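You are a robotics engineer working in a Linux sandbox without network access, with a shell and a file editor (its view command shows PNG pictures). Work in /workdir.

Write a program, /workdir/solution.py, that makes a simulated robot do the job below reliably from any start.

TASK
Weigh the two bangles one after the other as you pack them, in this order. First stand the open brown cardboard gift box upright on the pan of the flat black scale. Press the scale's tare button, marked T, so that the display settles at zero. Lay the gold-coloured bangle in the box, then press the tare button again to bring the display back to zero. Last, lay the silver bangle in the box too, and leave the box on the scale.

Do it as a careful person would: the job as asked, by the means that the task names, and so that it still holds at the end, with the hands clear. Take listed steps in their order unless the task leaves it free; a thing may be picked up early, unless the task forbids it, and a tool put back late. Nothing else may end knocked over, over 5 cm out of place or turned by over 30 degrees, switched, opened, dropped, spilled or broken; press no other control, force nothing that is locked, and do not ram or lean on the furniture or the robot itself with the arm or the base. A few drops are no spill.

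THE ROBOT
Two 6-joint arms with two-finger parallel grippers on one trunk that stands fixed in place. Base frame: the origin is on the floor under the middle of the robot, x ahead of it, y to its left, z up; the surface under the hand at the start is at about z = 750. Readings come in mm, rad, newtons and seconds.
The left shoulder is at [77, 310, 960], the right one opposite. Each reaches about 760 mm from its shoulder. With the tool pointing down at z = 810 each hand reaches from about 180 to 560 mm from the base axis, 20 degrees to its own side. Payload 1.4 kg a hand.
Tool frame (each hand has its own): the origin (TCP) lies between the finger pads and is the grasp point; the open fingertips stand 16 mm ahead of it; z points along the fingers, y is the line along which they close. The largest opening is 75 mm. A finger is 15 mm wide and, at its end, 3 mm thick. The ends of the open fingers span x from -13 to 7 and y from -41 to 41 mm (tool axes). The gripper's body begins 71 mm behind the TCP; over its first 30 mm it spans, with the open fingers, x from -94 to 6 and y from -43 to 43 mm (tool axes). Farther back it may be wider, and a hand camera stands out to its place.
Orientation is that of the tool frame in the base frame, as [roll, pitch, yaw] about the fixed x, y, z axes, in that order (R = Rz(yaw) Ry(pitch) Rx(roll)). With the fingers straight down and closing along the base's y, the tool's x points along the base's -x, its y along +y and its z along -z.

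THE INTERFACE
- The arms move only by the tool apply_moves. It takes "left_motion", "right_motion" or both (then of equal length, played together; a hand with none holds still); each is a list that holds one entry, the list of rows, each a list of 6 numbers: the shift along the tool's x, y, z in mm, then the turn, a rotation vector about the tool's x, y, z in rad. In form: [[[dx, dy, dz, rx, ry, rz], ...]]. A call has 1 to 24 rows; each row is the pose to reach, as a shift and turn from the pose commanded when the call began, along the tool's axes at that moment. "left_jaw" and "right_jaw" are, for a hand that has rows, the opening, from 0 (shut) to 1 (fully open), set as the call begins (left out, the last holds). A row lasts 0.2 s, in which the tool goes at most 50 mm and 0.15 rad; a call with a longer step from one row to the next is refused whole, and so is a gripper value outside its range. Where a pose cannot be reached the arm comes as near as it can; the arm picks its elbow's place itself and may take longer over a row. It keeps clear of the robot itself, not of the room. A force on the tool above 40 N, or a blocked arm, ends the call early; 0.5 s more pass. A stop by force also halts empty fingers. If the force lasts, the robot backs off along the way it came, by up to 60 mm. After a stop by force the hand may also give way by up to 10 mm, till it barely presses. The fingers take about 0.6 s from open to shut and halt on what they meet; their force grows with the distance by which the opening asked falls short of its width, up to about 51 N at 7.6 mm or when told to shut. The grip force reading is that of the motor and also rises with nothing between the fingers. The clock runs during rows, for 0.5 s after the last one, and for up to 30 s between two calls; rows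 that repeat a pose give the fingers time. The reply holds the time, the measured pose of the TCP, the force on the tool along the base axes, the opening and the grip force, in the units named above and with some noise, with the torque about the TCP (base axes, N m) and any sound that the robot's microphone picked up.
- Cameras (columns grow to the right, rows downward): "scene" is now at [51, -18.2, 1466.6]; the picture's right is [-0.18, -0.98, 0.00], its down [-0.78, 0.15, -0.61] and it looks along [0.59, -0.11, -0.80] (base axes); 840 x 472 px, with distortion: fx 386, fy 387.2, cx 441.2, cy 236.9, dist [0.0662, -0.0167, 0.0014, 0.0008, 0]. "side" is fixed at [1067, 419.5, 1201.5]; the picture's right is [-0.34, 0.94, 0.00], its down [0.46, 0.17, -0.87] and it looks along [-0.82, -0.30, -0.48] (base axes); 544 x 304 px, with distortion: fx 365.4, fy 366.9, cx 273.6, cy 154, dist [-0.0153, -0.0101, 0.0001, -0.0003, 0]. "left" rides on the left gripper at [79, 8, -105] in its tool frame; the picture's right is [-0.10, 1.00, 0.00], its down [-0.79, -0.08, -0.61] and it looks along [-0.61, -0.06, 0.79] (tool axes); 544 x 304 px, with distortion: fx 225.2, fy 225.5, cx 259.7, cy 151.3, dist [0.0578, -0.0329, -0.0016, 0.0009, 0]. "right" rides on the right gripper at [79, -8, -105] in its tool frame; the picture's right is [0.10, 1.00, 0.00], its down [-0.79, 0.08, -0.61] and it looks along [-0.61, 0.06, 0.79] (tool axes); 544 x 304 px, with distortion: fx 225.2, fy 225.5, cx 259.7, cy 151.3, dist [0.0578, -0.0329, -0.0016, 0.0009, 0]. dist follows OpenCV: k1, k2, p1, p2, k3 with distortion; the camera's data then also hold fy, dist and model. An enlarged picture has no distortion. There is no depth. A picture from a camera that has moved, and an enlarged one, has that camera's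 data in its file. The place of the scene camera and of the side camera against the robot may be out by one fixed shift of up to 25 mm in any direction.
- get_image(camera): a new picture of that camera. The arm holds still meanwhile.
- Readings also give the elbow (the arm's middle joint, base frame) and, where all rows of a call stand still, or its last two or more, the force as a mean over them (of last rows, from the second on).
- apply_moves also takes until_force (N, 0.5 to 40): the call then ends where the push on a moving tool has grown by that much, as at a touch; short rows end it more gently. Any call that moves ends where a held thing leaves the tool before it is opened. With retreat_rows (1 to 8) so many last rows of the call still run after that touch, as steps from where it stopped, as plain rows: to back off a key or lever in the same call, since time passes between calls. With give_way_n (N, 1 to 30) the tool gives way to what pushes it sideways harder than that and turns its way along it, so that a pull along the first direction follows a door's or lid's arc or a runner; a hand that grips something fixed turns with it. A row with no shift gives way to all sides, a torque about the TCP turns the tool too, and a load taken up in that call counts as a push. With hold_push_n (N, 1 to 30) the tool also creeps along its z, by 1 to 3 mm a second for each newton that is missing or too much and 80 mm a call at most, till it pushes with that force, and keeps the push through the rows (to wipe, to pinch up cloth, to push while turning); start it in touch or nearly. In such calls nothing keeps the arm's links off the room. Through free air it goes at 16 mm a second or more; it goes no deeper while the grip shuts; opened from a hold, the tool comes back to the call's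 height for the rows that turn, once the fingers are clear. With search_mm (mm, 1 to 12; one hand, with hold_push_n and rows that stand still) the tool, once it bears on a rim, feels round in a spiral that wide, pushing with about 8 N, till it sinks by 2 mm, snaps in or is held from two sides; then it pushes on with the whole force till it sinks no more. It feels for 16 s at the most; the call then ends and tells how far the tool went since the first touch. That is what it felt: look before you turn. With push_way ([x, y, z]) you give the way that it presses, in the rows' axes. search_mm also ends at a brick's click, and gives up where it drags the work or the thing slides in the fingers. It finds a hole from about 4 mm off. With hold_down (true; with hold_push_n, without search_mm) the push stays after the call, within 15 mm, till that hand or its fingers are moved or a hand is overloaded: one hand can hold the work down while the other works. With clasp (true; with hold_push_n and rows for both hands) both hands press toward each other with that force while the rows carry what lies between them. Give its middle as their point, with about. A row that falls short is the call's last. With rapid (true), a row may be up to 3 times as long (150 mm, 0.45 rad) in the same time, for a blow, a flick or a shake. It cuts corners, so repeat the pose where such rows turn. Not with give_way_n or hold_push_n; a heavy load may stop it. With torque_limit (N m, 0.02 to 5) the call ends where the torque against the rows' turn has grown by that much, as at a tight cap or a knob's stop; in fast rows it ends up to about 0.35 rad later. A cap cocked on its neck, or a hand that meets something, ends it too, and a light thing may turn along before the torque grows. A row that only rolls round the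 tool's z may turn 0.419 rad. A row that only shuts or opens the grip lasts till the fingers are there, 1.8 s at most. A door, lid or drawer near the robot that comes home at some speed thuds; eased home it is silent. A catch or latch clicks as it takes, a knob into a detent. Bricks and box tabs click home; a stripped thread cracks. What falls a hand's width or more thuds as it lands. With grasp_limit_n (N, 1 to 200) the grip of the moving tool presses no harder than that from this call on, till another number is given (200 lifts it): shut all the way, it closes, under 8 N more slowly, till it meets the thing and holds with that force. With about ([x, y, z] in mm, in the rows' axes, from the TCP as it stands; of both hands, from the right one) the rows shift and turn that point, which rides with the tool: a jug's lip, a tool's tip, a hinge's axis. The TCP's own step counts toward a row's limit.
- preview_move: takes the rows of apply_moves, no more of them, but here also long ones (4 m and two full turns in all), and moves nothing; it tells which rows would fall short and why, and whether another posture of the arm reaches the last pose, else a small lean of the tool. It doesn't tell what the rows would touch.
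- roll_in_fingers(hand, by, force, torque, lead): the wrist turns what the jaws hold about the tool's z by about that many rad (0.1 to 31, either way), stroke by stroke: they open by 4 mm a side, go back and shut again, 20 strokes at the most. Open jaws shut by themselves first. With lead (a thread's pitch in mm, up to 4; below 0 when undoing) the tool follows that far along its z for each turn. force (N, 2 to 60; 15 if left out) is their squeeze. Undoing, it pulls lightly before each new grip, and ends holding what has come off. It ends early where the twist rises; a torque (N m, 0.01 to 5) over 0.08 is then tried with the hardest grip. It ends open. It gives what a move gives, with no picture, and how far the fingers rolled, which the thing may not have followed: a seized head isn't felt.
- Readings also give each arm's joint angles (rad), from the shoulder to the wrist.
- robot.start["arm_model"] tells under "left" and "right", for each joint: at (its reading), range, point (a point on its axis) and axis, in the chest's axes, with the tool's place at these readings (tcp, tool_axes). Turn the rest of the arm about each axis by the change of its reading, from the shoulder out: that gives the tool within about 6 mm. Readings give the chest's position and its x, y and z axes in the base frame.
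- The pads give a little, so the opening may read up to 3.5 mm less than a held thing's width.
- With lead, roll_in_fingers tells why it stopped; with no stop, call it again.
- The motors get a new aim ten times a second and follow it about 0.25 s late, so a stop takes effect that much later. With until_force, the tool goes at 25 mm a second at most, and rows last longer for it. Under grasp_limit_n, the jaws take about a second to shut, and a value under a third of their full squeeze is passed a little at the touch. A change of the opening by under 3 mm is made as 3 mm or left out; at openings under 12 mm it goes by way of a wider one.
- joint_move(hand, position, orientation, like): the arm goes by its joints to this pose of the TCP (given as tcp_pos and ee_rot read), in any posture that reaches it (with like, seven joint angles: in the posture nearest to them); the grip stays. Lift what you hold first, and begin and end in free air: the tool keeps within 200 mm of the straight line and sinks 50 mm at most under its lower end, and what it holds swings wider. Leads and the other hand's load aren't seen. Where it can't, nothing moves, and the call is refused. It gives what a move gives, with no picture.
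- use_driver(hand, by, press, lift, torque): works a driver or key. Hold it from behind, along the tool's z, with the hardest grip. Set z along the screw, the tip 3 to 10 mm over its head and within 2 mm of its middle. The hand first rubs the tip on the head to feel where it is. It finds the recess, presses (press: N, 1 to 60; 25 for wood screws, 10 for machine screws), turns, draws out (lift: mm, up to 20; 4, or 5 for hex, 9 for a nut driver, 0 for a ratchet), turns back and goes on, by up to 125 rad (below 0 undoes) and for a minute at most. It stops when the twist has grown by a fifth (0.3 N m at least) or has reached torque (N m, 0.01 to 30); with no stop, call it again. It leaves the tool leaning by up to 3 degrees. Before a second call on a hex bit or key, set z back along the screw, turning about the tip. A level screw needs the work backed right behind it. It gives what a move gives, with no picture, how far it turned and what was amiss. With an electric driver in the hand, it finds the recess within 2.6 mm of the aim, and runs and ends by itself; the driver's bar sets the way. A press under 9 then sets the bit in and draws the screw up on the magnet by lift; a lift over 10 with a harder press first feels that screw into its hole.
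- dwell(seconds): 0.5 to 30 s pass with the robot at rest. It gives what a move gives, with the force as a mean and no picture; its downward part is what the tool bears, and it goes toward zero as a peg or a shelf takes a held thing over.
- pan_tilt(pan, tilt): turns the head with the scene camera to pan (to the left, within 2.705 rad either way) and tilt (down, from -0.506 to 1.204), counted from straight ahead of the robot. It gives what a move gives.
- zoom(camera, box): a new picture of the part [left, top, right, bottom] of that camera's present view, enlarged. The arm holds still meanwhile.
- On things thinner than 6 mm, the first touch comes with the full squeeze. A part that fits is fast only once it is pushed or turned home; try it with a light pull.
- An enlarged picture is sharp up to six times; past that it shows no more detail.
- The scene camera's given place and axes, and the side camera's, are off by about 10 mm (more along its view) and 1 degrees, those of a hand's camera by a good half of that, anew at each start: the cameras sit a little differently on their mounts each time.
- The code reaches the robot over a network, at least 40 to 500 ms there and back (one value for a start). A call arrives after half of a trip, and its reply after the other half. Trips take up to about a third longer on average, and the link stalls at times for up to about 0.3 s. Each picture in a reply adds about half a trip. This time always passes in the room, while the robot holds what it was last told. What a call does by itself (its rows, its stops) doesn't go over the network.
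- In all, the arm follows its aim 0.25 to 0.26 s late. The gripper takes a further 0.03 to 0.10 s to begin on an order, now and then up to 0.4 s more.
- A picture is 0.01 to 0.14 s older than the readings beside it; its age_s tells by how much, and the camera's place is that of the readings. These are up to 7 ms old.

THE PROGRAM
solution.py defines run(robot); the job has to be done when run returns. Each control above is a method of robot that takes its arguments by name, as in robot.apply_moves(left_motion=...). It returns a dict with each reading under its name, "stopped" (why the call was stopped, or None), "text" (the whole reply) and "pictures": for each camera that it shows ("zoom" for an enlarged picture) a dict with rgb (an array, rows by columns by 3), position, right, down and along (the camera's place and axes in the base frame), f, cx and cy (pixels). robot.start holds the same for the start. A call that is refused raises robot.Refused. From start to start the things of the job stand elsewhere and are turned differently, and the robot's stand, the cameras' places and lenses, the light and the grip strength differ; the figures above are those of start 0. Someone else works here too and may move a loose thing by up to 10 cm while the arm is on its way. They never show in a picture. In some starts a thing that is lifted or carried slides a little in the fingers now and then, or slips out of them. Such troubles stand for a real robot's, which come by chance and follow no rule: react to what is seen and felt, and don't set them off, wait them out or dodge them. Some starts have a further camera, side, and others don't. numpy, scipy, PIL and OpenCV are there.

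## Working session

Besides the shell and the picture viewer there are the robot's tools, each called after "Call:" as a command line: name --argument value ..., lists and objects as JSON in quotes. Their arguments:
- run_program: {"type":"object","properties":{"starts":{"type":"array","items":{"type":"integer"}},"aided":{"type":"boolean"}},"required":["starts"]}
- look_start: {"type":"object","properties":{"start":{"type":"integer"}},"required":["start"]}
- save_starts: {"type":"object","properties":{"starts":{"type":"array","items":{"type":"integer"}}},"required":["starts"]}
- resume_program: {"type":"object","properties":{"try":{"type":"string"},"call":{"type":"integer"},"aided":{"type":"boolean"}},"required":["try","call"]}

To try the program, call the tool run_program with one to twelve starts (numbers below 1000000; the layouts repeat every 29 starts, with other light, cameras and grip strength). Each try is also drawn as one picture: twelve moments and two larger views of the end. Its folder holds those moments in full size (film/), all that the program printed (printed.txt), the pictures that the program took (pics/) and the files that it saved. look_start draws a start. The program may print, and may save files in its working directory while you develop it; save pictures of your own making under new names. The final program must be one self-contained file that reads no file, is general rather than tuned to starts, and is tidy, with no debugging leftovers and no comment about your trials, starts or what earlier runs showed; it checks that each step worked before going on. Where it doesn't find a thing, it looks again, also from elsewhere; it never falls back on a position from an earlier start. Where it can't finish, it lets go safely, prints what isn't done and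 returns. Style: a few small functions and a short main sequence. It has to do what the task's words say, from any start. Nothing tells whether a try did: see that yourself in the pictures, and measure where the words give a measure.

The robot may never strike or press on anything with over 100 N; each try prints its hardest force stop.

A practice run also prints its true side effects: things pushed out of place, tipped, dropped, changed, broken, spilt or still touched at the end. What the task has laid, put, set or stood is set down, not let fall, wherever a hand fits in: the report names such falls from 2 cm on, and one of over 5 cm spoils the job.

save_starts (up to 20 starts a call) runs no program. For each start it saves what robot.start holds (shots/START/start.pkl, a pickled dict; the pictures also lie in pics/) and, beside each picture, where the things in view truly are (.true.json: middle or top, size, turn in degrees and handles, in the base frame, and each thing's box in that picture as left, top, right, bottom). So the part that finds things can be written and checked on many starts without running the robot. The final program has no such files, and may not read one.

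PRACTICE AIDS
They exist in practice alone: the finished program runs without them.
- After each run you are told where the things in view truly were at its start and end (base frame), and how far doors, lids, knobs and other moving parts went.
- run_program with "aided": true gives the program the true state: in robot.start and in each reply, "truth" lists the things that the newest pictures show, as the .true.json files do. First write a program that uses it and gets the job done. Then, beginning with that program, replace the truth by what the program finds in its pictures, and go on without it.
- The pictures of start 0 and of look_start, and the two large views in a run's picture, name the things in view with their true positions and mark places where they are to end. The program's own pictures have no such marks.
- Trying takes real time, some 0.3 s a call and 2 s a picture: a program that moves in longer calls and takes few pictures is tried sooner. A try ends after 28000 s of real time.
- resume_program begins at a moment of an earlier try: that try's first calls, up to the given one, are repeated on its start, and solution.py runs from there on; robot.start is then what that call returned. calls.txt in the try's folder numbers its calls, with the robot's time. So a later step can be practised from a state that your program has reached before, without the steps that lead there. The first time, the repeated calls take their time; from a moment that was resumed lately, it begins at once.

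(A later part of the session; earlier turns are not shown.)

```bash
cd /workdir; cat > tab.py <<'E'
import json,glob,pickle,sys,os
for i in range(40):
    if not os.path.exists(f'shots/{i}'): continue
    T={}
    for f in glob.glob(f'shots/{i}/pics/*.true.json'):
        for t in json.load(open(f))['things']:
            T[t['name']+('_top' if 'top' in t else '')]=t
    s=pickle.load(open(f'shots/{i}/start.pkl','rb'))
    print('==',i,list(s['pictures']),'L',s['left_tcp_pos'],'R',s['right_tcp_pos'],s['head pan, tilt'],s['chest position'])
    for k,t in T.items():
        if any(w in k for w in('box','scale','bangle')):
            print('   ',k,t.get('centre',t.get('top')),t.get('size'),t.get('yaw'),t.get('tilt'),t.get('foot_top_z'))
    print('    others',[k for k in T if not any(w in k for w in('box','scale','bangle'))])
E
python3 tab.py | head -330
```

```text
== 0 ['scene', 'right', 'left', 'side'] L [352.5, 500.6, 931.2] R [357.4, -233.1, 934.4] [-0.185, 0.92] [-0.1, 0.0, 959.9]
    gift box [696.0, 194.0, 764.0] [90.0, 90.0, 28.0] -31.0 0 [750.0, 778.0]
    kitchen scale pan_top [550.0, -55.0, 768.0] [146.0, 140.0] -135.0 None None
    kitchen scale tare button [438.0, -21.0, 769.0] None None None None
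    brass bangle [393.0, -107.0, 752.0] [74.0, 74.0, 7.0] -142.0 0 [749.0, 756.0]
    gift box_top [696.0, 194.0, 751.0] [84.0, 84.0] -31.0 None None
    silver bangle [400.0, -262.0, 752.0] [74.0, 74.0, 7.0] -135.0 0 [749.0, 756.0]
    kitchen scale [537.0, -42.0, 759.0] [170.0, 220.0, 18.0] -135.0 0 [750.0, 768.0]
    others ['pliers', 'teaspoon', 'ruler']
== 1 ['scene', 'right', 'left', 'side'] L [330.0, 217.9, 1001.3] R [263.9, -71.1, 986.6] [-0.241, 1.026] [0.1, 0.1, 960.1]
    gift box [722.0, 319.0, 764.0] [90.0, 90.0, 28.0] 10.0 0 [750.0, 778.0]
    kitchen scale pan_top [515.0, 51.0, 768.0] [146.0, 140.0] -135.0 None None
    kitchen scale tare button [402.0, 86.0, 769.0] None None None None
    brass bangle [243.0, -64.0, 752.0] [74.0, 74.0, 7.0] -52.0 0 [749.0, 756.0]
    gift box_top [722.0, 319.0, 751.0] [84.0, 84.0] 10.0 None None
    silver bangle [401.0, -121.0, 752.0] [74.0, 74.0, 7.0] -136.0 0 [749.0, 756.0]
    kitchen scale [502.0, 64.0, 759.0] [170.0, 220.0, 18.0] -135.0 0 [750.0, 768.0]
    others ['pliers', 'teaspoon', 'ruler']
== 2 ['scene', 'right', 'left', 'side'] L [325.4, 523.9, 935.4] R [367.5, -141.3, 934.7] [0.143, 0.911] [0.1, 0.2, 960.0]
    gift box [607.0, 228.0, 764.0] [90.0, 90.0, 28.0] -38.0 0 [750.0, 778.0]
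    kitchen scale pan_top [550.0, 16.0, 768.0] [146.0, 140.0] -135.0 None None
    kitchen scale tare button [438.0, 50.0, 769.0] None None None None
    brass bangle [426.0, -76.0, 752.0] [74.0, 74.0, 7.0] -82.0 0 [749.0, 756.0]
    gift box_top [607.0, 228.0, 751.0] [84.0, 84.0] -38.0 None None
    silver bangle [404.0, -207.0, 752.0] [74.0, 74.0, 7.0] -36.0 0 [749.0, 756.0]
    kitchen scale [537.0, 28.0, 759.0] [170.0, 220.0, 18.0] -135.0 0 [750.0, 768.0]
    others ['pliers', 'teaspoon', 'ruler']
== 3 ['scene', 'right', 'left', 'side'] L [363.5, 473.9, 933.5] R [336.5, -206.1, 934.9] [0.119, 1.141] [-0.1, -0.1, 960.0]
    gift box [696.0, 113.0, 764.0] [90.0, 90.0, 28.0] -175.0 0 [750.0, 778.0]
    kitchen scale pan_top [550.0, -55.0, 768.0] [146.0, 140.0] -135.0 None None
    kitchen scale tare button [438.0, -21.0, 769.0] None None None None
    brass bangle [337.0, -274.0, 752.0] [74.0, 74.0, 7.0] 79.0 0 [749.0, 756.0]
    gift box_top [696.0, 113.0, 751.0] [84.0, 84.0] -175.0 None None
    silver bangle [438.0, -212.0, 752.0] [74.0, 74.0, 7.0] 122.0 0 [749.0, 756.0]
    kitchen scale [537.0, -42.0, 759.0] [170.0, 220.0, 18.0] -135.0 0 [750.0, 768.0]
    others ['pliers', 'teaspoon', 'ruler']
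== 4 ['scene', 'right', 'left', 'side'] L [384.1, 202.3, 935.3] R [370.1, -192.8, 934.9] [-0.171, 0.998] [-0.1, -0.0, 960.0]
    gift box [707.0, 148.0, 764.0] [90.0, 90.0, 28.0] -166.0 0 [750.0, 778.0]
    kitchen scale pan_top [550.0, 16.0, 768.0] [146.0, 140.0] -135.0 None None
    kitchen scale tare button [438.0, 50.0, 769.0] None None None None
    brass bangle [355.0, -45.0, 752.0] [74.0, 74.0, 7.0] -111.0 0 [749.0, 756.0]
    gift box_top [707.0, 148.0, 751.0] [84.0, 84.0] -166.0 None None
    silver bangle [362.0, -212.0, 752.0] [74.0, 74.0, 7.0] -22.0 0 [749.0, 756.0]
    kitchen scale [537.0, 28.0, 759.0] [170.0, 220.0, 18.0] -135.0 0 [750.0, 768.0]
    others ['pliers', 'teaspoon', 'ruler']
== 5 ['scene', 'right', 'left', 'side'] L [345.6, 506.6, 936.6] R [310.1, -124.5, 968.8] [-0.077, 0.864] [0.1, -0.1, 959.9]
    gift box [612.0, 165.0, 764.0] [90.0, 90.0, 28.0] -43.0 0 [750.0, 778.0]
    kitchen scale pan_top [585.0, -20.0, 768.0] [146.0, 140.0] -135.0 None None
    kitchen scale tare button [473.0, 15.0, 769.0] None None None None
    brass bangle [360.0, -234.0, 752.0] [74.0, 74.0, 7.0] 126.0 0 [749.0, 756.0]
    gift box_top [612.0, 165.0, 751.0] [84.0, 84.0] -43.0 None None
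    silver bangle [453.0, -117.0, 752.0] [74.0, 74.0, 7.0] 17.0 0 [749.0, 756.0]
    kitchen scale [573.0, -7.0, 759.0] [170.0, 220.0, 18.0] -135.0 0 [750.0, 768.0]
    others ['pliers', 'teaspoon', 'ruler']
== 6 ['scene', 'right', 'left', 'side'] L [280.3, 439.3, 973.2] R [329.9, -216.6, 934.6] [-0.325, 0.944] [0.0, 0.1, 960.1]
    gift box [607.0, 215.0, 764.0] [90.0, 90.0, 28.0] -144.0 0 [750.0, 778.0]
    kitchen scale pan_top [479.0, -55.0, 768.0] [146.0, 140.0] -135.0 None None
    kitchen scale tare button [367.0, -21.0, 769.0] None None None None
    brass bangle [338.0, -124.0, 752.0] [74.0, 74.0, 7.0] 49.0 0 [749.0, 756.0]
    gift box_top [607.0, 215.0, 751.0] [84.0, 84.0] -144.0 None None
    silver bangle [339.0, -269.0, 752.0] [74.0, 74.0, 7.0] -160.0 0 [749.0, 756.0]
    kitchen scale [467.0, -42.0, 759.0] [170.0, 220.0, 18.0] -135.0 0 [750.0, 768.0]
    others ['pliers', 'teaspoon', 'ruler']
== 7 ['scene', 'right', 'left', 'side'] L [288.9, 424.4, 984.8] R [326.3, -220.9, 934.1] [-0.572, 1.025] [-0.0, 0.1, 960.0]
    gift box [649.0, 51.0, 764.0] [90.0, 90.0, 28.0] -34.0 0 [750.0, 778.0]
    kitchen scale pan_top [479.0, -55.0, 768.0] [146.0, 140.0] -135.0 None None
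    kitchen scale tare button [367.0, -21.0, 769.0] None None None None
    brass bangle [240.0, -233.0, 752.0] [74.0, 74.0, 7.0] -72.0 0 [749.0, 756.0]
    gift box_top [649.0, 51.0, 751.0] [84.0, 84.0] -34.0 None None
    silver bangle [349.0, -122.0, 752.0] [74.0, 74.0, 7.0] -46.0 0 [749.0, 756.0]
    kitchen scale [467.0, -42.0, 759.0] [170.0, 220.0, 18.0] -135.0 0 [750.0, 768.0]
    others ['pliers', 'teaspoon', 'ruler']
== 8 ['scene', 'right', 'left', 'side'] L [287.1, 426.6, 988.6] R [342.3, -196.5, 957.5] [-0.096, 1.094] [-0.1, -0.0, 959.9]
    gift box [619.0, 139.0, 764.0] [90.0, 90.0, 28.0] 92.0 0 [750.0, 778.0]
    kitchen scale pan_top [550.0, -55.0, 768.0] [146.0, 140.0] -135.0 None None
    kitchen scale tare button [438.0, -21.0, 769.0] None None None None
    brass bangle [365.0, -286.0, 752.0] [74.0, 74.0, 7.0] -97.0 0 [749.0, 756.0]
    gift box_top [619.0, 139.0, 751.0] [84.0, 84.0] 92.0 None None
    silver bangle [325.0, -170.0, 752.0] [74.0, 74.0, 7.0] -58.0 0 [749.0, 756.0]
    kitchen scale [537.0, -42.0, 759.0] [170.0, 220.0, 18.0] -135.0 0 [750.0, 768.0]
    others ['pliers', 'teaspoon', 'ruler']
== 9 ['scene', 'right', 'left', 'side'] L [284.3, 432.4, 1006.8] R [290.0, -164.4, 1013.4] [-0.457, 0.937] [0.0, 0.1, 960.0]
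    gift box [699.0, 139.0, 764.0] [90.0, 90.0, 28.0] 166.0 0 [750.0, 778.0]
    kitchen scale pan_top [550.0, -55.0, 768.0] [146.0, 140.0] -135.0 None None
    kitchen scale tare button [438.0, -21.0, 769.0] None None None None
    brass bangle [361.0, -195.0, 752.0] [74.0, 74.0, 7.0] 135.0 0 [749.0, 756.0]
    gift box_top [699.0, 139.0, 751.0] [84.0, 84.0] 166.0 None None
    silver bangle [454.0, -231.0, 752.0] [74.0, 74.0, 7.0] 44.0 0 [749.0, 756.0]
    kitchen scale [537.0, -42.0, 759.0] [170.0, 220.0, 18.0] -135.0 0 [750.0, 768.0]
    others ['pliers', 'teaspoon']
== 10 ['scene', 'right', 'left', 'side'] L [325.4, 530.1, 936.1] R [258.3, -83.8, 1017.6] [-0.023, 1.107] [0.1, 0.1, 959.9]
    gift box [638.0, 291.0, 764.0] [90.0, 90.0, 28.0] -130.0 0 [750.0, 778.0]
    kitchen scale pan_top [479.0, 16.0, 768.0] [146.0, 140.0] -135.0 None None
    kitchen scale tare button [367.0, 50.0, 769.0] None None None None
    brass bangle [248.0, -81.0, 752.0] [74.0, 74.0, 7.0] 100.0 0 [749.0, 756.0]
    gift box_top [638.0, 291.0, 751.0] [84.0, 84.0] -130.0 None None
    silver bangle [300.0, -247.0, 752.0] [74.0, 74.0, 7.0] -165.0 0 [749.0, 756.0]
    kitchen scale [467.0, 28.0, 759.0] [170.0, 220.0, 18.0] -135.0 0 [750.0, 768.0]
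    others ['pliers', 'teaspoon', 'ruler']
== 11 ['scene', 'right', 'left', 'side'] L [293.7, 415.9, 992.5] R [329.9, -215.9, 989.4] [0.176, 0.97] [0.1, 0.1, 960.1]
    gift box [561.0, 141.0, 764.0] [90.0, 90.0, 28.0] -19.0 0 [750.0, 778.0]
    kitchen scale pan_top [479.0, -55.0, 768.0] [146.0, 140.0] -135.0 None None
    kitchen scale tare button [367.0, -21.0, 769.0] None None None None
    brass bangle [257.0, -180.0, 752.0] [74.0, 74.0, 7.0] 65.0 0 [749.0, 756.0]
    gift box_top [561.0, 141.0, 751.0] [84.0, 84.0] -19.0 None None
    silver bangle [301.0, -318.0, 752.0] [74.0, 74.0, 7.0] -50.0 0 [749.0, 756.0]
    kitchen scale [467.0, -42.0, 759.0] [170.0, 220.0, 18.0] -135.0 0 [750.0, 768.0]
    others ['pliers', 'teaspoon', 'ruler']
== 12 ['scene', 'right', 'left', 'side'] L [285.4, 428.8, 966.8] R [341.7, -196.0, 968.3] [-0.499, 1.129] [-0.2, 0.2, 959.9]
    gift box [706.0, 93.0, 764.0] [90.0, 90.0, 28.0] -148.0 0 [750.0, 778.0]
    kitchen scale pan_top [479.0, -55.0, 768.0] [146.0, 140.0] -135.0 None None
    kitchen scale tare button [367.0, -21.0, 769.0] None None None None
    brass bangle [233.0, -205.0, 752.0] [74.0, 74.0, 7.0] -60.0 0 [749.0, 756.0]
    gift box_top [706.0, 93.0, 751.0] [84.0, 84.0] -148.0 None None
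    silver bangle [327.0, -146.0, 752.0] [74.0, 74.0, 7.0] 157.0 0 [749.0, 756.0]
    kitchen scale [467.0, -42.0, 759.0] [170.0, 220.0, 18.0] -135.0 0 [750.0, 768.0]
    others ['pliers', 'teaspoon', 'ruler']
== 13 ['scene', 'right', 'left', 'side'] L [272.3, 449.0, 957.7] R [377.7, -183.0, 934.8] [-0.393, 1.047] [0.1, -0.1, 959.9]
    gift box [617.0, 226.0, 764.0] [90.0, 90.0, 28.0] 54.0 0 [750.0, 778.0]
    kitchen scale pan_top [515.0, -20.0, 768.0] [146.0, 140.0] -135.0 None None
    kitchen scale tare button [402.0, 15.0, 769.0] None None None None
    brass bangle [298.0, -105.0, 752.0] [74.0, 74.0, 7.0] -60.0 0 [749.0, 756.0]
    gift box_top [617.0, 226.0, 751.0] [84.0, 84.0] 54.0 None None
    silver bangle [351.0, -267.0, 752.0] [74.0, 74.0, 7.0] 105.0 0 [749.0, 756.0]
    kitchen scale [502.0, -7.0, 759.0] [170.0, 220.0, 18.0] -135.0 0 [750.0, 768.0]
    others ['pliers', 'teaspoon', 'ruler', '8 mm purple pearl bead']
== 14 ['scene', 'right', 'left', 'side'] L [350.6, 178.0, 934.7] R [371.6, -131.3, 934.8] [0.377, 1.093] [-0.0, 0.1, 959.8]
    gift box [719.0, 210.0, 764.0] [90.0, 90.0, 28.0] -18.0 0 [750.0, 778.0]
    kitchen scale pan_top [515.0, 51.0, 768.0] [146.0, 140.0] -135.0 None None
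    kitchen scale tare button [402.0, 86.0, 769.0] None None None None
    brass bangle [332.0, 34.0, 752.0] [74.0, 74.0, 7.0] -123.0 0 [749.0, 756.0]
    gift box_top [719.0, 210.0, 751.0] [84.0, 84.0] -18.0 None None
    silver bangle [315.0, -140.0, 752.0] [74.0, 74.0, 7.0] -44.0 0 [749.0, 756.0]
    kitchen scale [502.0, 64.0, 759.0] [170.0, 220.0, 18.0] -135.0 0 [750.0, 768.0]
    others ['pliers', 'teaspoon', 'ruler']
== 15 ['scene', 'right', 'left', 'side'] L [266.9, 457.3, 974.1] R [295.3, -155.7, 977.3] [0.293, 1.121] [0.0, 0.1, 960.2]
    gift box [694.0, 154.0, 764.0] [90.0, 90.0, 28.0] 118.0 0 [750.0, 778.0]
    kitchen scale pan_top [550.0, 16.0, 768.0] [146.0, 140.0] -135.0 None None
    kitchen scale tare button [438.0, 50.0, 769.0] None None None None
    brass bangle [317.0, -103.0, 752.0] [74.0, 74.0, 7.0] -160.0 0 [749.0, 756.0]
    gift box_top [694.0, 154.0, 751.0] [84.0, 84.0] 118.0 None None
    silver bangle [416.0, -175.0, 752.0] [74.0, 74.0, 7.0] 149.0 0 [749.0, 756.0]
    kitchen scale [537.0, 28.0, 759.0] [170.0, 220.0, 18.0] -135.0 0 [750.0, 768.0]
    others ['teaspoon', 'pliers', 'ruler']
== 16 ['scene', 'right', 'left', 'side'] L [249.7, 477.1, 960.1] R [319.2, -96.4, 935.2] [0.356, 0.986] [-0.1, 0.0, 960.2]
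    gift box [662.0, 277.0, 764.0] [90.0, 90.0, 28.0] 46.0 0 [750.0, 778.0]
    kitchen scale pan_top [515.0, 51.0, 768.0] [146.0, 140.0] -135.0 None None
    kitchen scale tare button [402.0, 86.0, 769.0] None None None None
    brass bangle [245.0, -89.0, 752.0] [74.0, 74.0, 7.0] -44.0 0 [749.0, 756.0]
    gift box_top [662.0, 277.0, 751.0] [84.0, 84.0] 46.0 None None
    silver bangle [356.0, -161.0, 752.0] [74.0, 74.0, 7.0] 179.0 0 [749.0, 756.0]
    kitchen scale [502.0, 64.0, 759.0] [170.0, 220.0, 18.0] -135.0 0 [750.0, 768.0]
    others ['pliers', 'teaspoon', 'ruler']
== 17 ['scene', 'right', 'left', 'side'] L [319.9, 529.6, 958.1] R [264.0, -75.6, 981.3] [0.099, 0.885] [0.0, -0.1, 960.1]
    gift box [627.0, 221.0, 764.0] [90.0, 90.0, 28.0] -164.0 0 [750.0, 778.0]
    kitchen scale pan_top [550.0, 16.0, 768.0] [146.0, 140.0] -135.0 None None
    kitchen scale tare button [438.0, 50.0, 769.0] None None None None
    brass bangle [373.0, -20.0, 752.0] [74.0, 74.0, 7.0] -155.0 0 [749.0, 756.0]
    gift box_top [627.0, 221.0, 751.0] [84.0, 84.0] -164.0 None None
    silver bangle [359.0, -204.0, 752.0] [74.0, 74.0, 7.0] 61.0 0 [749.0, 756.0]
    kitchen scale [537.0, 28.0, 759.0] [170.0, 220.0, 18.0] -135.0 0 [750.0, 768.0]
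    others ['pliers', 'teaspoon']
== 18 ['scene', 'right', 'left', 'side'] L [335.9, 521.8, 931.4] R [399.3, -204.4, 934.7] [0.152, 1.005] [0.1, 0.1, 960.1]
    gift box [659.0, 165.0, 764.0] [90.0, 90.0, 28.0] -53.0 0 [750.0, 778.0]
    kitchen scale pan_top [550.0, 16.0, 768.0] [146.0, 140.0] -135.0 None None
    kitchen scale tare button [438.0, 50.0, 769.0] None None None None
    brass bangle [344.0, -117.0, 752.0] [74.0, 74.0, 7.0] -139.0 0 [749.0, 756.0]
    gift box_top [659.0, 165.0, 751.0] [84.0, 84.0] -53.0 None None
    silver bangle [437.0, -171.0, 752.0] [74.0, 74.0, 7.0] -34.0 0 [749.0, 756.0]
    kitchen scale [537.0, 28.0, 759.0] [170.0, 220.0, 18.0] -135.0 0 [750.0, 768.0]
    others ['pliers', 'teaspoon', 'ruler', 'empty bead tray', 'sorting dish']
== 19 ['scene', 'right', 'left', 'side'] L [351.4, 177.3, 934.8] R [372.6, -131.1, 934.7] [-0.456, 1.031] [-0.1, 0.1, 960.1]
    gift box [656.0, 143.0, 764.0] [90.0, 90.0, 28.0] 162.0 0 [750.0, 778.0]
    kitchen scale pan_top [550.0, 16.0, 768.0] [146.0, 140.0] -135.0 None None
    kitchen scale tare button [438.0, 50.0, 769.0] None None None None
    brass bangle [286.0, -116.0, 752.0] [74.0, 74.0, 7.0] -176.0 0 [749.0, 756.0]
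    gift box_top [656.0, 143.0, 751.0] [84.0, 84.0] 163.0 None None
    silver bangle [482.0, -125.0, 752.0] [74.0, 74.0, 7.0] 135.0 0 [749.0, 756.0]
    kitchen scale [537.0, 28.0, 759.0] [170.0, 220.0, 18.0] -135.0 0 [750.0, 768.0]
    others ['pliers', 'teaspoon', 'ruler']
== 20 ['scene', 'right', 'left', 'side'] L [187.5, 626.2, 935.3] R [272.4, 17.8, 935.4] [0.33, 1.201] [-0.0, -0.1, 959.9]
    gift box [266.0, 611.0, 764.0] [90.0, 90.0, 28.0] 15.0 0 [750.0, 778.0]
    kitchen scale pan_top [328.0, 350.0, 768.0] [146.0, 140.0] -90.0 None None
    kitchen scale tare button [224.0, 295.0, 769.0] None None None None
    brass bangle [217.0, 63.0, 752.0] [74.0, 74.0, 7.0] 159.0 0 [749.0, 756.0]
    gift box_top [266.0, 611.0, 751.0] [84.0, 84.0] 15.0 None None
    silver bangle [328.0, 74.0, 752.0] [74.0, 74.0, 7.0] 105.0 0 [749.0, 756.0]
    kitchen scale [310.0, 350.0, 759.0] [170.0, 220.0, 18.0] -90.0 0 [750.0, 768.0]
    others ['teaspoon', 'pliers', 'rose pendant', 'ruler']
== 21 ['scene', 'right', 'left', 'side'] L [336.0, 511.9, 935.6] R [365.1, -149.4, 934.8] [0.145, 1.185] [-0.1, -0.0, 959.8]
    gift box [689.0, 228.0, 764.0] [90.0, 90.0, 28.0] 148.0 0 [750.0, 778.0]
    kitchen scale pan_top [515.0, -20.0, 768.0] [146.0, 140.0] -135.0 None None
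    kitchen scale tare button [402.0, 15.0, 769.0] None None None None
    brass bangle [257.0, -120.0, 752.0] [74.0, 74.0, 7.0] 34.0 0 [749.0, 756.0]
    gift box_top [689.0, 228.0, 751.0] [84.0, 84.0] 148.0 None None
    silver bangle [393.0, -202.0, 752.0] [74.0, 74.0, 7.0] 100.0 0 [749.0, 756.0]
    kitchen scale [502.0, -7.0, 759.0] [170.0, 220.0, 18.0] -135.0 0 [750.0, 768.0]
    others ['pliers', 'teaspoon', 'ruler']
== 22 ['scene', 'right', 'left', 'side'] L [159.2, 548.1, 972.7] R [271.2, 33.3, 935.0] [0.721, 0.911] [-0.1, 0.0, 960.1]
    gift box [421.0, 697.0, 764.0] [90.0, 90.0, 28.0] 66.0 0 [750.0, 778.0]
    kitchen scale pan_top [428.0, 350.0, 768.0] [146.0, 140.0] -90.0 None None
    kitchen scale tare button [324.0, 295.0, 769.0] None None None None
    brass bangle [369.0, 73.0, 752.0] [74.0, 74.0, 7.0] -138.0 0 [749.0, 756.0]
    gift box_top [421.0, 697.0, 751.0] [84.0, 84.0] 66.0 None None
    silver bangle [408.0, 199.0, 752.0] [74.0, 74.0, 7.0] 77.0 0 [749.0, 756.0]
    kitchen scale [410.0, 350.0, 759.0] [170.0, 220.0, 18.0] -90.0 0 [750.0, 768.0]
    others ['pliers', 'teaspoon']
== 23 ['scene', 'right', 'left', 'side'] L [338.7, 508.0, 936.0] R [297.4, -151.4, 966.6] [-0.3, 1.054] [0.1, 0.1, 959.8]
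    gift box [776.0, 182.0, 764.0] [90.0, 90.0, 28.0] -162.0 0 [750.0, 778.0]
    kitchen scale pan_top [585.0, -20.0, 768.0] [146.0, 140.0] -135.0 None None
    kitchen scale tare button [473.0, 15.0, 769.0] None None None None
    brass bangle [357.0, -88.0, 752.0] [74.0, 74.0, 7.0] -96.0 0 [749.0, 756.0]
    gift box_top [776.0, 182.0, 751.0] [84.0, 84.0] -162.0 None None
    silver bangle [441.0, -237.0, 752.0] [74.0, 74.0, 7.0] -64.0 0 [749.0, 756.0]
    kitchen scale [573.0, -7.0, 759.0] [170.0, 220.0, 18.0] -135.0 0 [750.0, 768.0]
    others ['pliers', 'teaspoon', 'ruler']
== 24 ['scene', 'right', 'left', 'side'] L [289.6, 423.2, 986.5] R [311.1, -242.3, 1017.1] [-0.141, 0.991] [0.0, -0.1, 960.1]
    gift box [718.0, 57.0, 764.0] [90.0, 90.0, 28.0] -125.0 0 [750.0, 778.0]
    kitchen scale pan_top [550.0, -55.0, 768.0] [146.0, 140.0] -135.0 None None
    kitchen scale tare button [438.0, -21.0, 769.0] None None None None
    brass bangle [256.0, -190.0, 752.0] [74.0, 74.0, 7.0] -20.0 0 [749.0, 756.0]
    gift box_top [718.0, 57.0, 751.0] [84.0, 84.0] -125.0 None None
    silver bangle [443.0, -243.0, 752.0] [74.0, 74.0, 7.0] 136.0 0 [749.0, 756.0]
    kitchen scale [537.0, -42.0, 759.0] [170.0, 220.0, 18.0] -135.0 0 [750.0, 768.0]
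    others ['teaspoon', 'pliers', 'ruler']
== 25 ['scene', 'right', 'left', 'side'] L [245.7, 482.1, 1009.7] R [306.7, -128.9, 990.5] [0.309, 1.056] [-0.0, 0.1, 959.9]
    gift box [752.0, 258.0, 764.0] [90.0, 90.0, 28.0] -2.0 0 [750.0, 778.0]
    kitchen scale pan_top [515.0, 51.0, 768.0] [146.0, 140.0] -135.0 None None
    kitchen scale tare button [402.0, 86.0, 769.0] None None None None
    brass bangle [339.0, 9.0, 752.0] [74.0, 74.0, 7.0] 29.0 0 [749.0, 756.0]
    gift box_top [752.0, 258.0, 751.0] [84.0, 84.0] -2.0 None None
    silver bangle [388.0, -165.0, 752.0] [74.0, 74.0, 7.0] -148.0 0 [749.0, 756.0]
    kitchen scale [502.0, 64.0, 759.0] [170.0, 220.0, 18.0] -135.0 0 [750.0, 768.0]
    others ['pliers', 'teaspoon', 'ruler']
== 26 ['scene', 'right', 'left', 'side'] L [286.2, 425.6, 961.8] R [312.0, -243.3, 934.4] [0.168, 0.99] [-0.0, -0.2, 960.2]
    gift box [590.0, 194.0, 764.0] [90.0, 90.0, 28.0] 76.0 0 [750.0, 778.0]
    kitchen scale pan_top [479.0, -55.0, 768.0] [146.0, 140.0] -135.0 None None
    kitchen scale tare button [367.0, -21.0, 769.0] None None None None
    brass bangle [279.0, -257.0, 752.0] [74.0, 74.0, 7.0] -105.0 0 [749.0, 756.0]
    gift box_top [590.0, 194.0, 751.0] [84.0, 84.0] 76.0 None None
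    silver bangle [392.0, -227.0, 752.0] [74.0, 74.0, 7.0] -139.0 0 [749.0, 756.0]
    kitchen scale [467.0, -42.0, 759.0] [170.0, 220.0, 18.0] -135.0 0 [750.0, 768.0]
    others ['pliers', 'teaspoon', 'ruler']
== 27 ['scene', 'right', 'left', 'side'] L [325.8, 523.7, 935.2] R [258.2, -84.6, 1009.0] [0.054, 0.955] [0.1, 0.1, 959.9]
    gift box [694.0, 184.0, 764.0] [90.0, 90.0, 28.0] 68.0 0 [750.0, 778.0]
    kitchen scale pan_top [479.0, 16.0, 768.0] [146.0, 140.0] -135.0 None None
    kitchen scale tare button [367.0, 50.0, 769.0] None None None None
    brass bangle [274.0, -163.0, 752.0] [74.0, 74.0, 7.0] 121.0 0 [749.0, 756.0]
    gift box_top [694.0, 184.0, 751.0] [84.0, 84.0] 68.0 None None
    silver bangle [346.0, -76.0, 752.0] [74.0, 74.0, 7.0] -94.0 0 [749.0, 756.0]
    kitchen scale [467.0, 28.0, 759.0] [170.0, 220.0, 18.0] -135.0 0 [750.0, 768.0]
    others ['pliers', 'teaspoon', 'ruler']
== 28 ['scene', 'right', 'left', 'side'] L [264.2, 464.2, 985.4] R [311.0, -118.8, 1000.2] [0.12, 0.953] [0.0, 0.0, 960.0]
    gift box [711.0, 195.0, 764.0] [90.0, 90.0, 28.0] -143.0 0 [750.0, 778.0]
    kitchen scale pan_top [550.0, 16.0, 768.0] [146.0, 140.0] -135.0 None None
    kitchen scale tare button [438.0, 50.0, 769.0] None None None None
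    brass bangle [318.0, -84.0, 752.0] [74.0, 74.0, 7.0] -35.0 0 [749.0, 756.0]
    gift box_top [711.0, 195.0, 751.0] [84.0, 84.0] -143.0 None None
    silver bangle [419.0, -182.0, 752.0] [74.0, 74.0, 7.0] 50.0 0 [749.0, 756.0]
    kitchen scale [537.0, 28.0, 759.0] [170.0, 220.0, 18.0] -135.0 0 [750.0, 768.0]
    others ['pliers', 'teaspoon', 'ruler']
== 29 ['scene', 'right', 'left', 'side'] L [276.9, 440.8, 1005.0] R [334.3, -207.8, 972.8] [0.08, 0.855] [-0.0, -0.2, 959.9]
    gift box [696.0, 194.0, 764.0] [90.0, 90.0, 28.0] -31.0 0 [750.0, 778.0]
    kitchen scale pan_top [550.0, -55.0, 768.0] [146.0, 140.0] -135.0 None None
    kitchen scale tare button [438.0, -21.0, 769.0] None None None None
    brass bangle [393.0, -107.0, 752.0] [74.0, 74.0, 7.0] -142.0 0 [749.0, 756.0]
    gift box_top [696.0, 194.0, 751.0] [84.0, 84.0] -31.0 None None
    silver bangle [400.0, -262.0, 752.0] [74.0, 74.0, 7.0] -135.0 0 [749.0, 756.0]
    kitchen scale [537.0, -42.0, 759.0] [170.0, 220.0, 18.0] -135.0 0 [750.0, 768.0]
    others ['pliers', 'teaspoon', 'ruler']
== 30 ['scene', 'right', 'left', 'side'] L [242.4, 485.9, 1015.6] R [315.0, -107.0, 974.3] [0.028, 1.108] [-0.1, -0.1, 959.8]
    gift box [722.0, 319.0, 764.0] [90.0, 90.0, 28.0] 10.0 0 [750.0, 778.0]
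    kitchen scale pan_top [515.0, 51.0, 768.0] [146.0, 140.0] -135.0 None None
    kitchen scale tare button [402.0, 86.0, 769.0] None None None None
    brass bangle [243.0, -64.0, 752.0] [74.0, 74.0, 7.0] -52.0 0 [749.0, 756.0]
    gift box_top [722.0, 319.0, 751.0] [84.0, 84.0] 10.0 None None
    silver bangle [401.0, -121.0, 752.0] [74.0, 74.0, 7.0] -136.0 0 [749.0, 756.0]
    kitchen scale [502.0, 64.0, 759.0] [170.0, 220.0, 18.0] -135.0 0 [750.0, 768.0]
    others ['pliers', 'teaspoon', 'ruler']
== 31 ['scene', 'right', 'left', 'side'] L [329.6, 528.6, 934.6] R [309.8, -121.2, 956.4] [0.223, 0.894] [-0.1, 0.0, 960.1]
    gift box [607.0, 228.0, 764.0] [90.0, 90.0, 28.0] -38.0 0 [750.0, 778.0]
    kitchen scale pan_top [550.0, 16.0, 768.0] [146.0, 140.0] -135.0 None None
    kitchen scale tare button [438.0, 50.0, 769.0] None None None None
    brass bangle [426.0, -76.0, 752.0] [74.0, 74.0, 7.0] -82.0 0 [749.0, 756.0]
    gift box_top [607.0, 228.0, 751.0] [84.0, 84.0] -38.0 None None
    silver bangle [404.0, -207.0, 752.0] [74.0, 74.0, 7.0] -36.0 0 [749.0, 756.0]
    kitchen scale [537.0, 28.0, 759.0] [170.0, 220.0, 18.0] -135.0 0 [750.0, 768.0]
    others ['pliers', 'teaspoon', 'ruler']
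== 32 ['scene', 'right', 'left', 'side'] L [287.4, 423.6, 968.3] R [275.1, -189.2, 1022.6] [-0.026, 0.913] [0.1, -0.1, 960.1]
    gift box [696.0, 113.0, 764.0] [90.0, 90.0, 28.0] -175.0 0 [750.0, 778.0]
    kitchen scale pan_top [550.0, -55.0, 768.0] [146.0, 140.0] -135.0 None None
    kitchen scale tare button [438.0, -21.0, 769.0] None None None None
    brass bangle [337.0, -274.0, 752.0] [74.0, 74.0, 7.0] 79.0 0 [749.0, 756.0]
    gift box_top [696.0, 113.0, 751.0] [84.0, 84.0] -175.0 None None
    silver bangle [438.0, -212.0, 752.0] [74.0, 74.0, 7.0] 122.0 0 [749.0, 756.0]
    kitchen scale [537.0, -42.0, 759.0] [170.0, 220.0, 18.0] -135.0 0 [750.0, 768.0]
    others ['pliers', 'teaspoon']
== 33 ['scene', 'right', 'left', 'side'] L [265.0, 459.7, 972.4] R [309.8, -121.9, 986.3] [0.216, 1.141] [0.1, 0.1, 960.2]
    gift box [707.0, 148.0, 764.0] [90.0, 90.0, 28.0] -166.0 0 [750.0, 778.0]
    kitchen scale pan_top [550.0, 16.0, 768.0] [146.0, 140.0] -135.0 None None
    kitchen scale tare button [438.0, 50.0, 769.0] None None None None
    brass bangle [355.0, -45.0, 752.0] [74.0, 74.0, 7.0] -111.0 0 [749.0, 756.0]
    gift box_top [707.0, 148.0, 751.0] [84.0, 84.0] -166.0 None None
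    silver bangle [362.0, -212.0, 752.0] [74.0, 74.0, 7.0] -22.0 0 [749.0, 756.0]
    kitchen scale [537.0, 28.0, 759.0] [170.0, 220.0, 18.0] -135.0 0 [750.0, 768.0]
    others ['pliers', 'teaspoon', 'ruler']
== 34 ['scene', 'right', 'left', 'side'] L [274.3, 446.2, 1008.1] R [297.4, -152.0, 1005.7] [-0.246, 0.948] [0.1, -0.2, 959.9]
    gift box [612.0, 165.0, 764.0] [90.0, 90.0, 28.0] -43.0 0 [750.0, 778.0]
    kitchen scale pan_top [585.0, -20.0, 768.0] [146.0, 140.0] -135.0 None None
    kitchen scale tare button [473.0, 15.0, 769.0] None None None None
    brass bangle [360.0, -234.0, 752.0] [74.0, 74.0, 7.0] 126.0 0 [749.0, 756.0]
    gift box_top [612.0, 165.0, 751.0] [84.0, 84.0] -43.0 None None
    silver bangle [453.0, -117.0, 752.0] [74.0, 74.0, 7.0] 17.0 0 [749.0, 756.0]
    kitchen scale [573.0, -7.0, 759.0] [170.0, 220.0, 18.0] -135.0 0 [750.0, 768.0]
    others ['pliers', 'teaspoon']
== 35 ['scene', 'right', 'left', 'side'] L [349.9, 490.0, 935.5] R [329.9, -215.6, 966.5] [-0.072, 0.895] [0.0, 0.2, 959.9]
    gift box [607.0, 215.0, 764.0] [90.0, 90.0, 28.0] -144.0 0 [750.0, 778.0]
    kitchen scale pan_top [479.0, -55.0, 768.0] [146.0, 140.0] -135.0 None None
    kitchen scale tare button [367.0, -21.0, 769.0] None None None None
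    brass bangle [338.0, -124.0, 752.0] [74.0, 74.0, 7.0] 49.0 0 [749.0, 756.0]
    gift box_top [607.0, 215.0, 751.0] [84.0, 84.0] -144.0 None None
    silver bangle [339.0, -269.0, 752.0] [74.0, 74.0, 7.0] -160.0 0 [749.0, 756.0]
    kitchen scale [467.0, -42.0, 759.0] [170.0, 220.0, 18.0] -135.0 0 [750.0, 768.0]
    others ['pliers', 'teaspoon', 'ruler']
== 36 ['scene', 'right', 'left', 'side'] L [288.2, 423.9, 971.8] R [322.6, -225.7, 971.5] [0.147, 1.065] [0.0, -0.1, 960.1]
    gift box [649.0, 51.0, 764.0] [90.0, 90.0, 28.0] -34.0 0 [750.0, 778.0]
    kitchen scale pan_top [479.0, -55.0, 768.0] [146.0, 140.0] -135.0 None None
    kitchen scale tare button [367.0, -21.0, 769.0] None None None None
    brass bangle [240.0, -233.0, 752.0] [74.0, 74.0, 7.0] -72.0 0 [749.0, 756.0]
    gift box_top [649.0, 51.0, 751.0] [84.0, 84.0] -34.0 None None
```

```bash
cd /workdir; cat > mont.py <<'E'
import sys,cv2,numpy as np
def mont(files,out,cols=2,scale=1.0,labels=None):
    ims=[cv2.imread(f) if isinstance(f,str) else f for f in files]
    ims=[cv2.resize(i,None,fx=scale,fy=scale,interpolation=cv2.INTER_AREA if scale<1 else cv2.INTER_CUBIC) for i in ims]
    h=max(i.shape[0] for i in ims); w=max(i.shape[1] for i in ims)
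    rows=(len(ims)+cols-1)//cols
    M=np.zeros((rows*h,cols*w,3),np.uint8)
    for k,i in enumerate(ims):
        if labels: cv2.putText(i,str(labels[k]),(5,18),cv2.FONT_HERSHEY_SIMPLEX,0.55,(0,0,255),2)
        M[(k//cols)*h:(k//cols)*h+i.shape[0],(k%cols)*w:(k%cols)*w+i.shape[1]]=i
    cv2.imwrite(out,M)
E
mkdir -p v; python3 -c "
from mont import *
ids=[1,2,5,7,12,20,22,23]
mont([f'shots/{i}/pics/000_scene.png' for i in ids],'v/a.png',2,1,ids)
"
```

```text
(no output)
```

View /workdir/v/a.png

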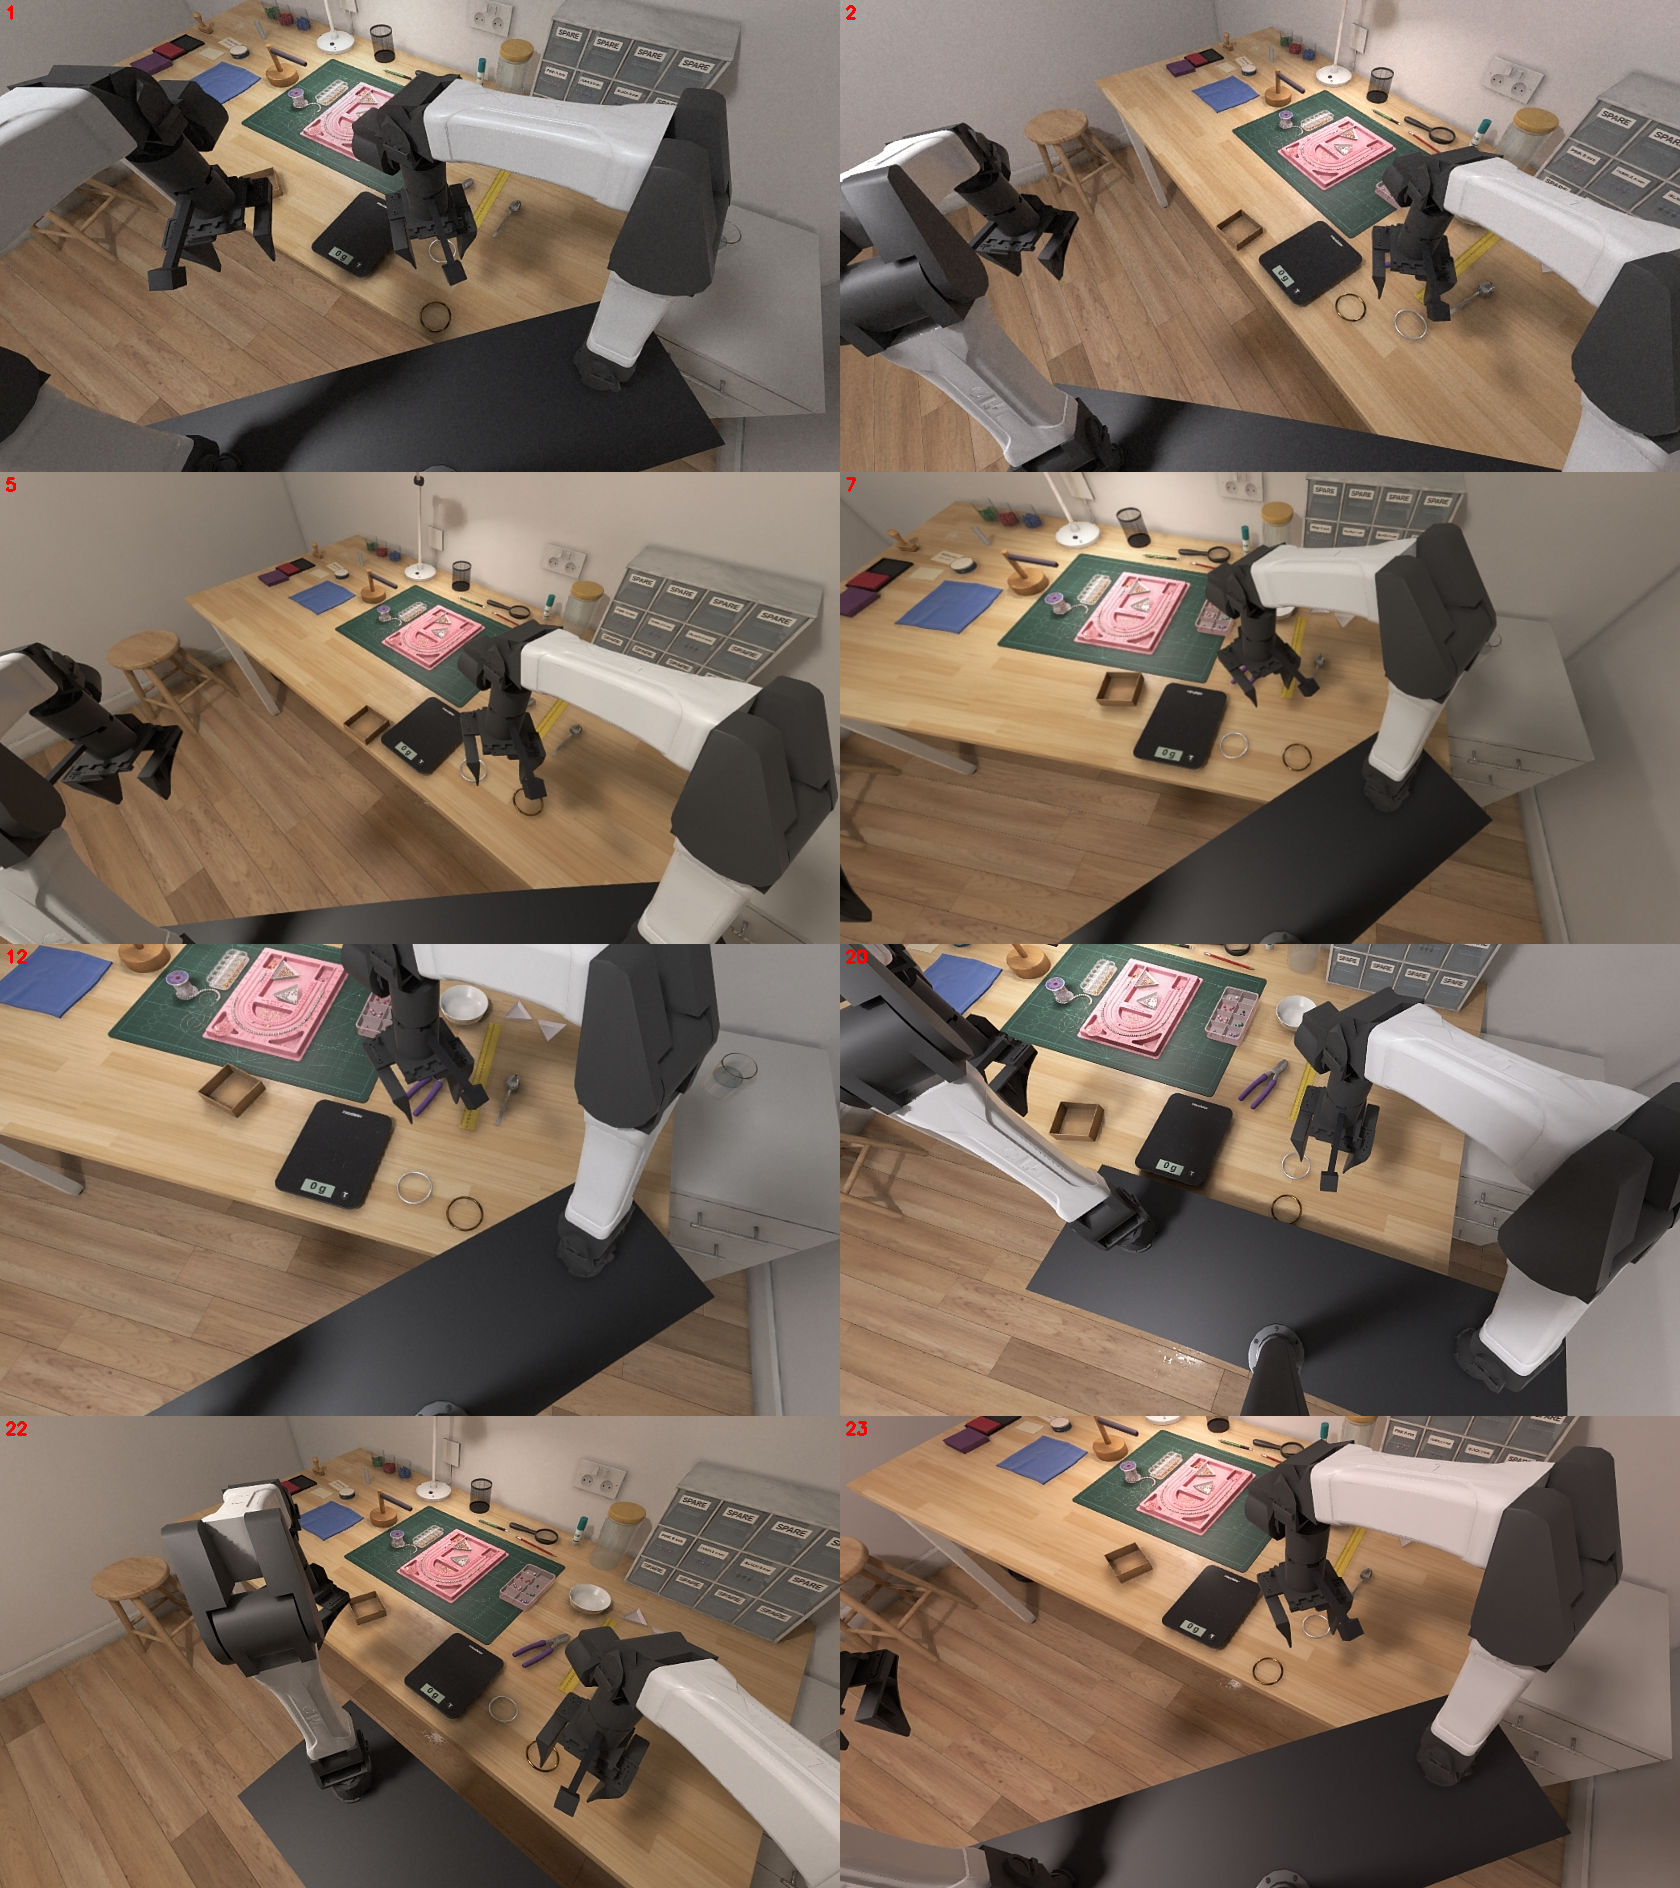

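```bash
cd /workdir; cat > kin.py <<'E'
import numpy as np
from scipy.spatial.transform import Rotation as Rot
def rot(v): return Rot.from_rotvec(v).as_matrix()
def rotvec(R): return Rot.from_matrix(R).as_rotvec()
DOWN=np.diag([-1.,1,-1])
J=[0,1,3,4,5,6]
class Kin:
    def __init__(s,start,side):
        m=start['arm_model'][side]
        s.at=np.array(m['at'])[J]; s.rng=np.array(m['range'])[J]
        s.pt=np.array(m['point'])[J]+start['chest position']; s.ax=np.array(m['axis'])[J]
        s.ax/=np.linalg.norm(s.ax,axis=1)[:,None]
        s.tcp=np.array(m['tcp'])+start['chest position']; s.R=Rot.from_matrix(np.array(m['tool_axes']).T).as_matrix()
    def fk(s,q):
        R=np.eye(3);t=np.zeros(3);A=[];P=[]
        for a,p,d in zip(s.ax,s.pt,q-s.at):
            A.append(R@a);P.append(R@p+t)
            r=rot(a*d); t=t+R@(p-r@p); R=R@r
        return R@s.tcp+t,R@s.R,np.array(A),np.array(P)
    def ik(s,p,R,q=None):
        q=s.at.copy() if q is None else q.copy()
        for i in range(60):
            p0,R0,A,P=s.fk(q)
            e=np.r_[p-p0,200*rotvec(R@R0.T)]
            if np.linalg.norm(e)<0.05: break
            Jm=np.r_[np.cross(A,p0-P).T,200*A.T]
            d=np.linalg.solve(Jm.T@Jm+25*np.eye(6),Jm.T@e)
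            q=np.clip(q+d*min(1,0.4/np.abs(d).max()),s.rng[:,0],s.rng[:,1])
        return q,np.linalg.norm(e)
def pose(yaw,pitch=0,roll=0):
    return rot([0,0,yaw])@rot([0,-pitch,0])@rot([roll,0,0])@DOWN
E
python3 -c "
from kin import *
import pickle
np.set_printoptions(precision=2,suppress=True)
s=pickle.load(open('shots/0/start.pkl','rb'))
k=Kin(s,'right')
print(k.fk(k.at)[0], s['right_tcp_pos'])
print(k.fk(np.array([0,0,1.5708,0,1.5708,0])))
for lean in (0,10,20,30,40,50):
  row=[]
  for yaw in (0,30,45,60,90,110):
    best=0
    for r in range(400,800,5):
        R=rot([0,-np.radians(lean),0])@pose(np.radians(yaw))
        q,e=k.ik(np.array([60+r,-300,768.]),R,np.array([0,.8,1.2,1,1.57,0]))
        if e<1 and q[2]>0.55: best=r;bq=q
    row.append(best)
  print('radial lean',lean,row,bq)
for lean in (0,10,20,30,40,50):
  row=[]
  for yaw in (0,15,30,45,60):
    best=0
    for r in range(400,800,5):
        R=pose(np.radians(yaw),np.radians(lean))
        q,e=k.ik(np.array([60+r,-300,772.]),R,np.array([0,.8,1.2,1,1.57,0]))
        if e<1 and q[2]>0.45: best=r;bq=q
    row.append(best)
  print('pitch lean',lean,row,bq)
"

```

```text
[ 357.2 -233.   934.2] [357.4, -233.1, 934.4]
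(array([ 565.24, -300.04, 1239.94]), array([[-0.,  0.,  1.],
       [ 0.,  1., -0.],
       [-1.,  0., -0.]]), array([[ 0.,  0.,  1.],
       [-0.,  1.,  0.],
       [-0.,  1., -0.],
       [-0.,  1., -0.],
       [-0., -0., -1.],
       [ 1., -0., -0.]]), array([[  59.9 , -300.  ,  919.  ],
       [  79.86, -299.99,  959.9 ],
       [  79.92, -299.95, 1223.94],
       [ 324.91, -299.99, 1283.94],
       [ 398.95, -299.95, 1323.39],
       [ 434.21, -299.97, 1283.97]]))
radial lean 0 [480, 485, 495, 500, 525, 540] [ 0.08  1.31  0.58  1.25  1.57 -1.84]
radial lean 10 [525, 530, 535, 545, 565, 580] [ 0.08  1.3   0.62  1.04  1.58 -1.84]
radial lean 20 [565, 570, 580, 585, 605, 620] [ 0.08  1.32  0.64  0.84  1.6  -1.85]
radial lean 30 [610, 615, 620, 625, 645, 660] [ 0.07  1.38  0.59  0.65  1.61 -1.86]
radial lean 40 [650, 650, 655, 665, 680, 690] [ 0.07  1.41  0.64  0.39  1.62 -1.86]
radial lean 50 [685, 685, 690, 695, 710, 715] [ 0.07  1.46  0.66  0.15  1.63 -1.87]
pitch lean 0 [485, 485, 490, 495, 505] [ 0.07  1.33  0.52  1.29  1.57 -0.97]
pitch lean 10 [525, 525, 525, 525, 525] [ 0.02  1.29  0.58  1.18  1.42 -1.02]
pitch lean 20 [570, 570, 565, 555, 550] [-0.02  1.35  0.47  1.15  1.27 -1.05]
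pitch lean 30 [610, 610, 600, 585, 570] [-0.07  1.37  0.46  1.07  1.1  -1.06]
pitch lean 40 [650, 645, 635, 615, 585] [-0.12  1.34  0.55  0.92  0.94 -1.06]
pitch lean 50 [685, 680, 665, 640, 605] [-0.15  1.42  0.46  0.85  0.78 -1.03]
```

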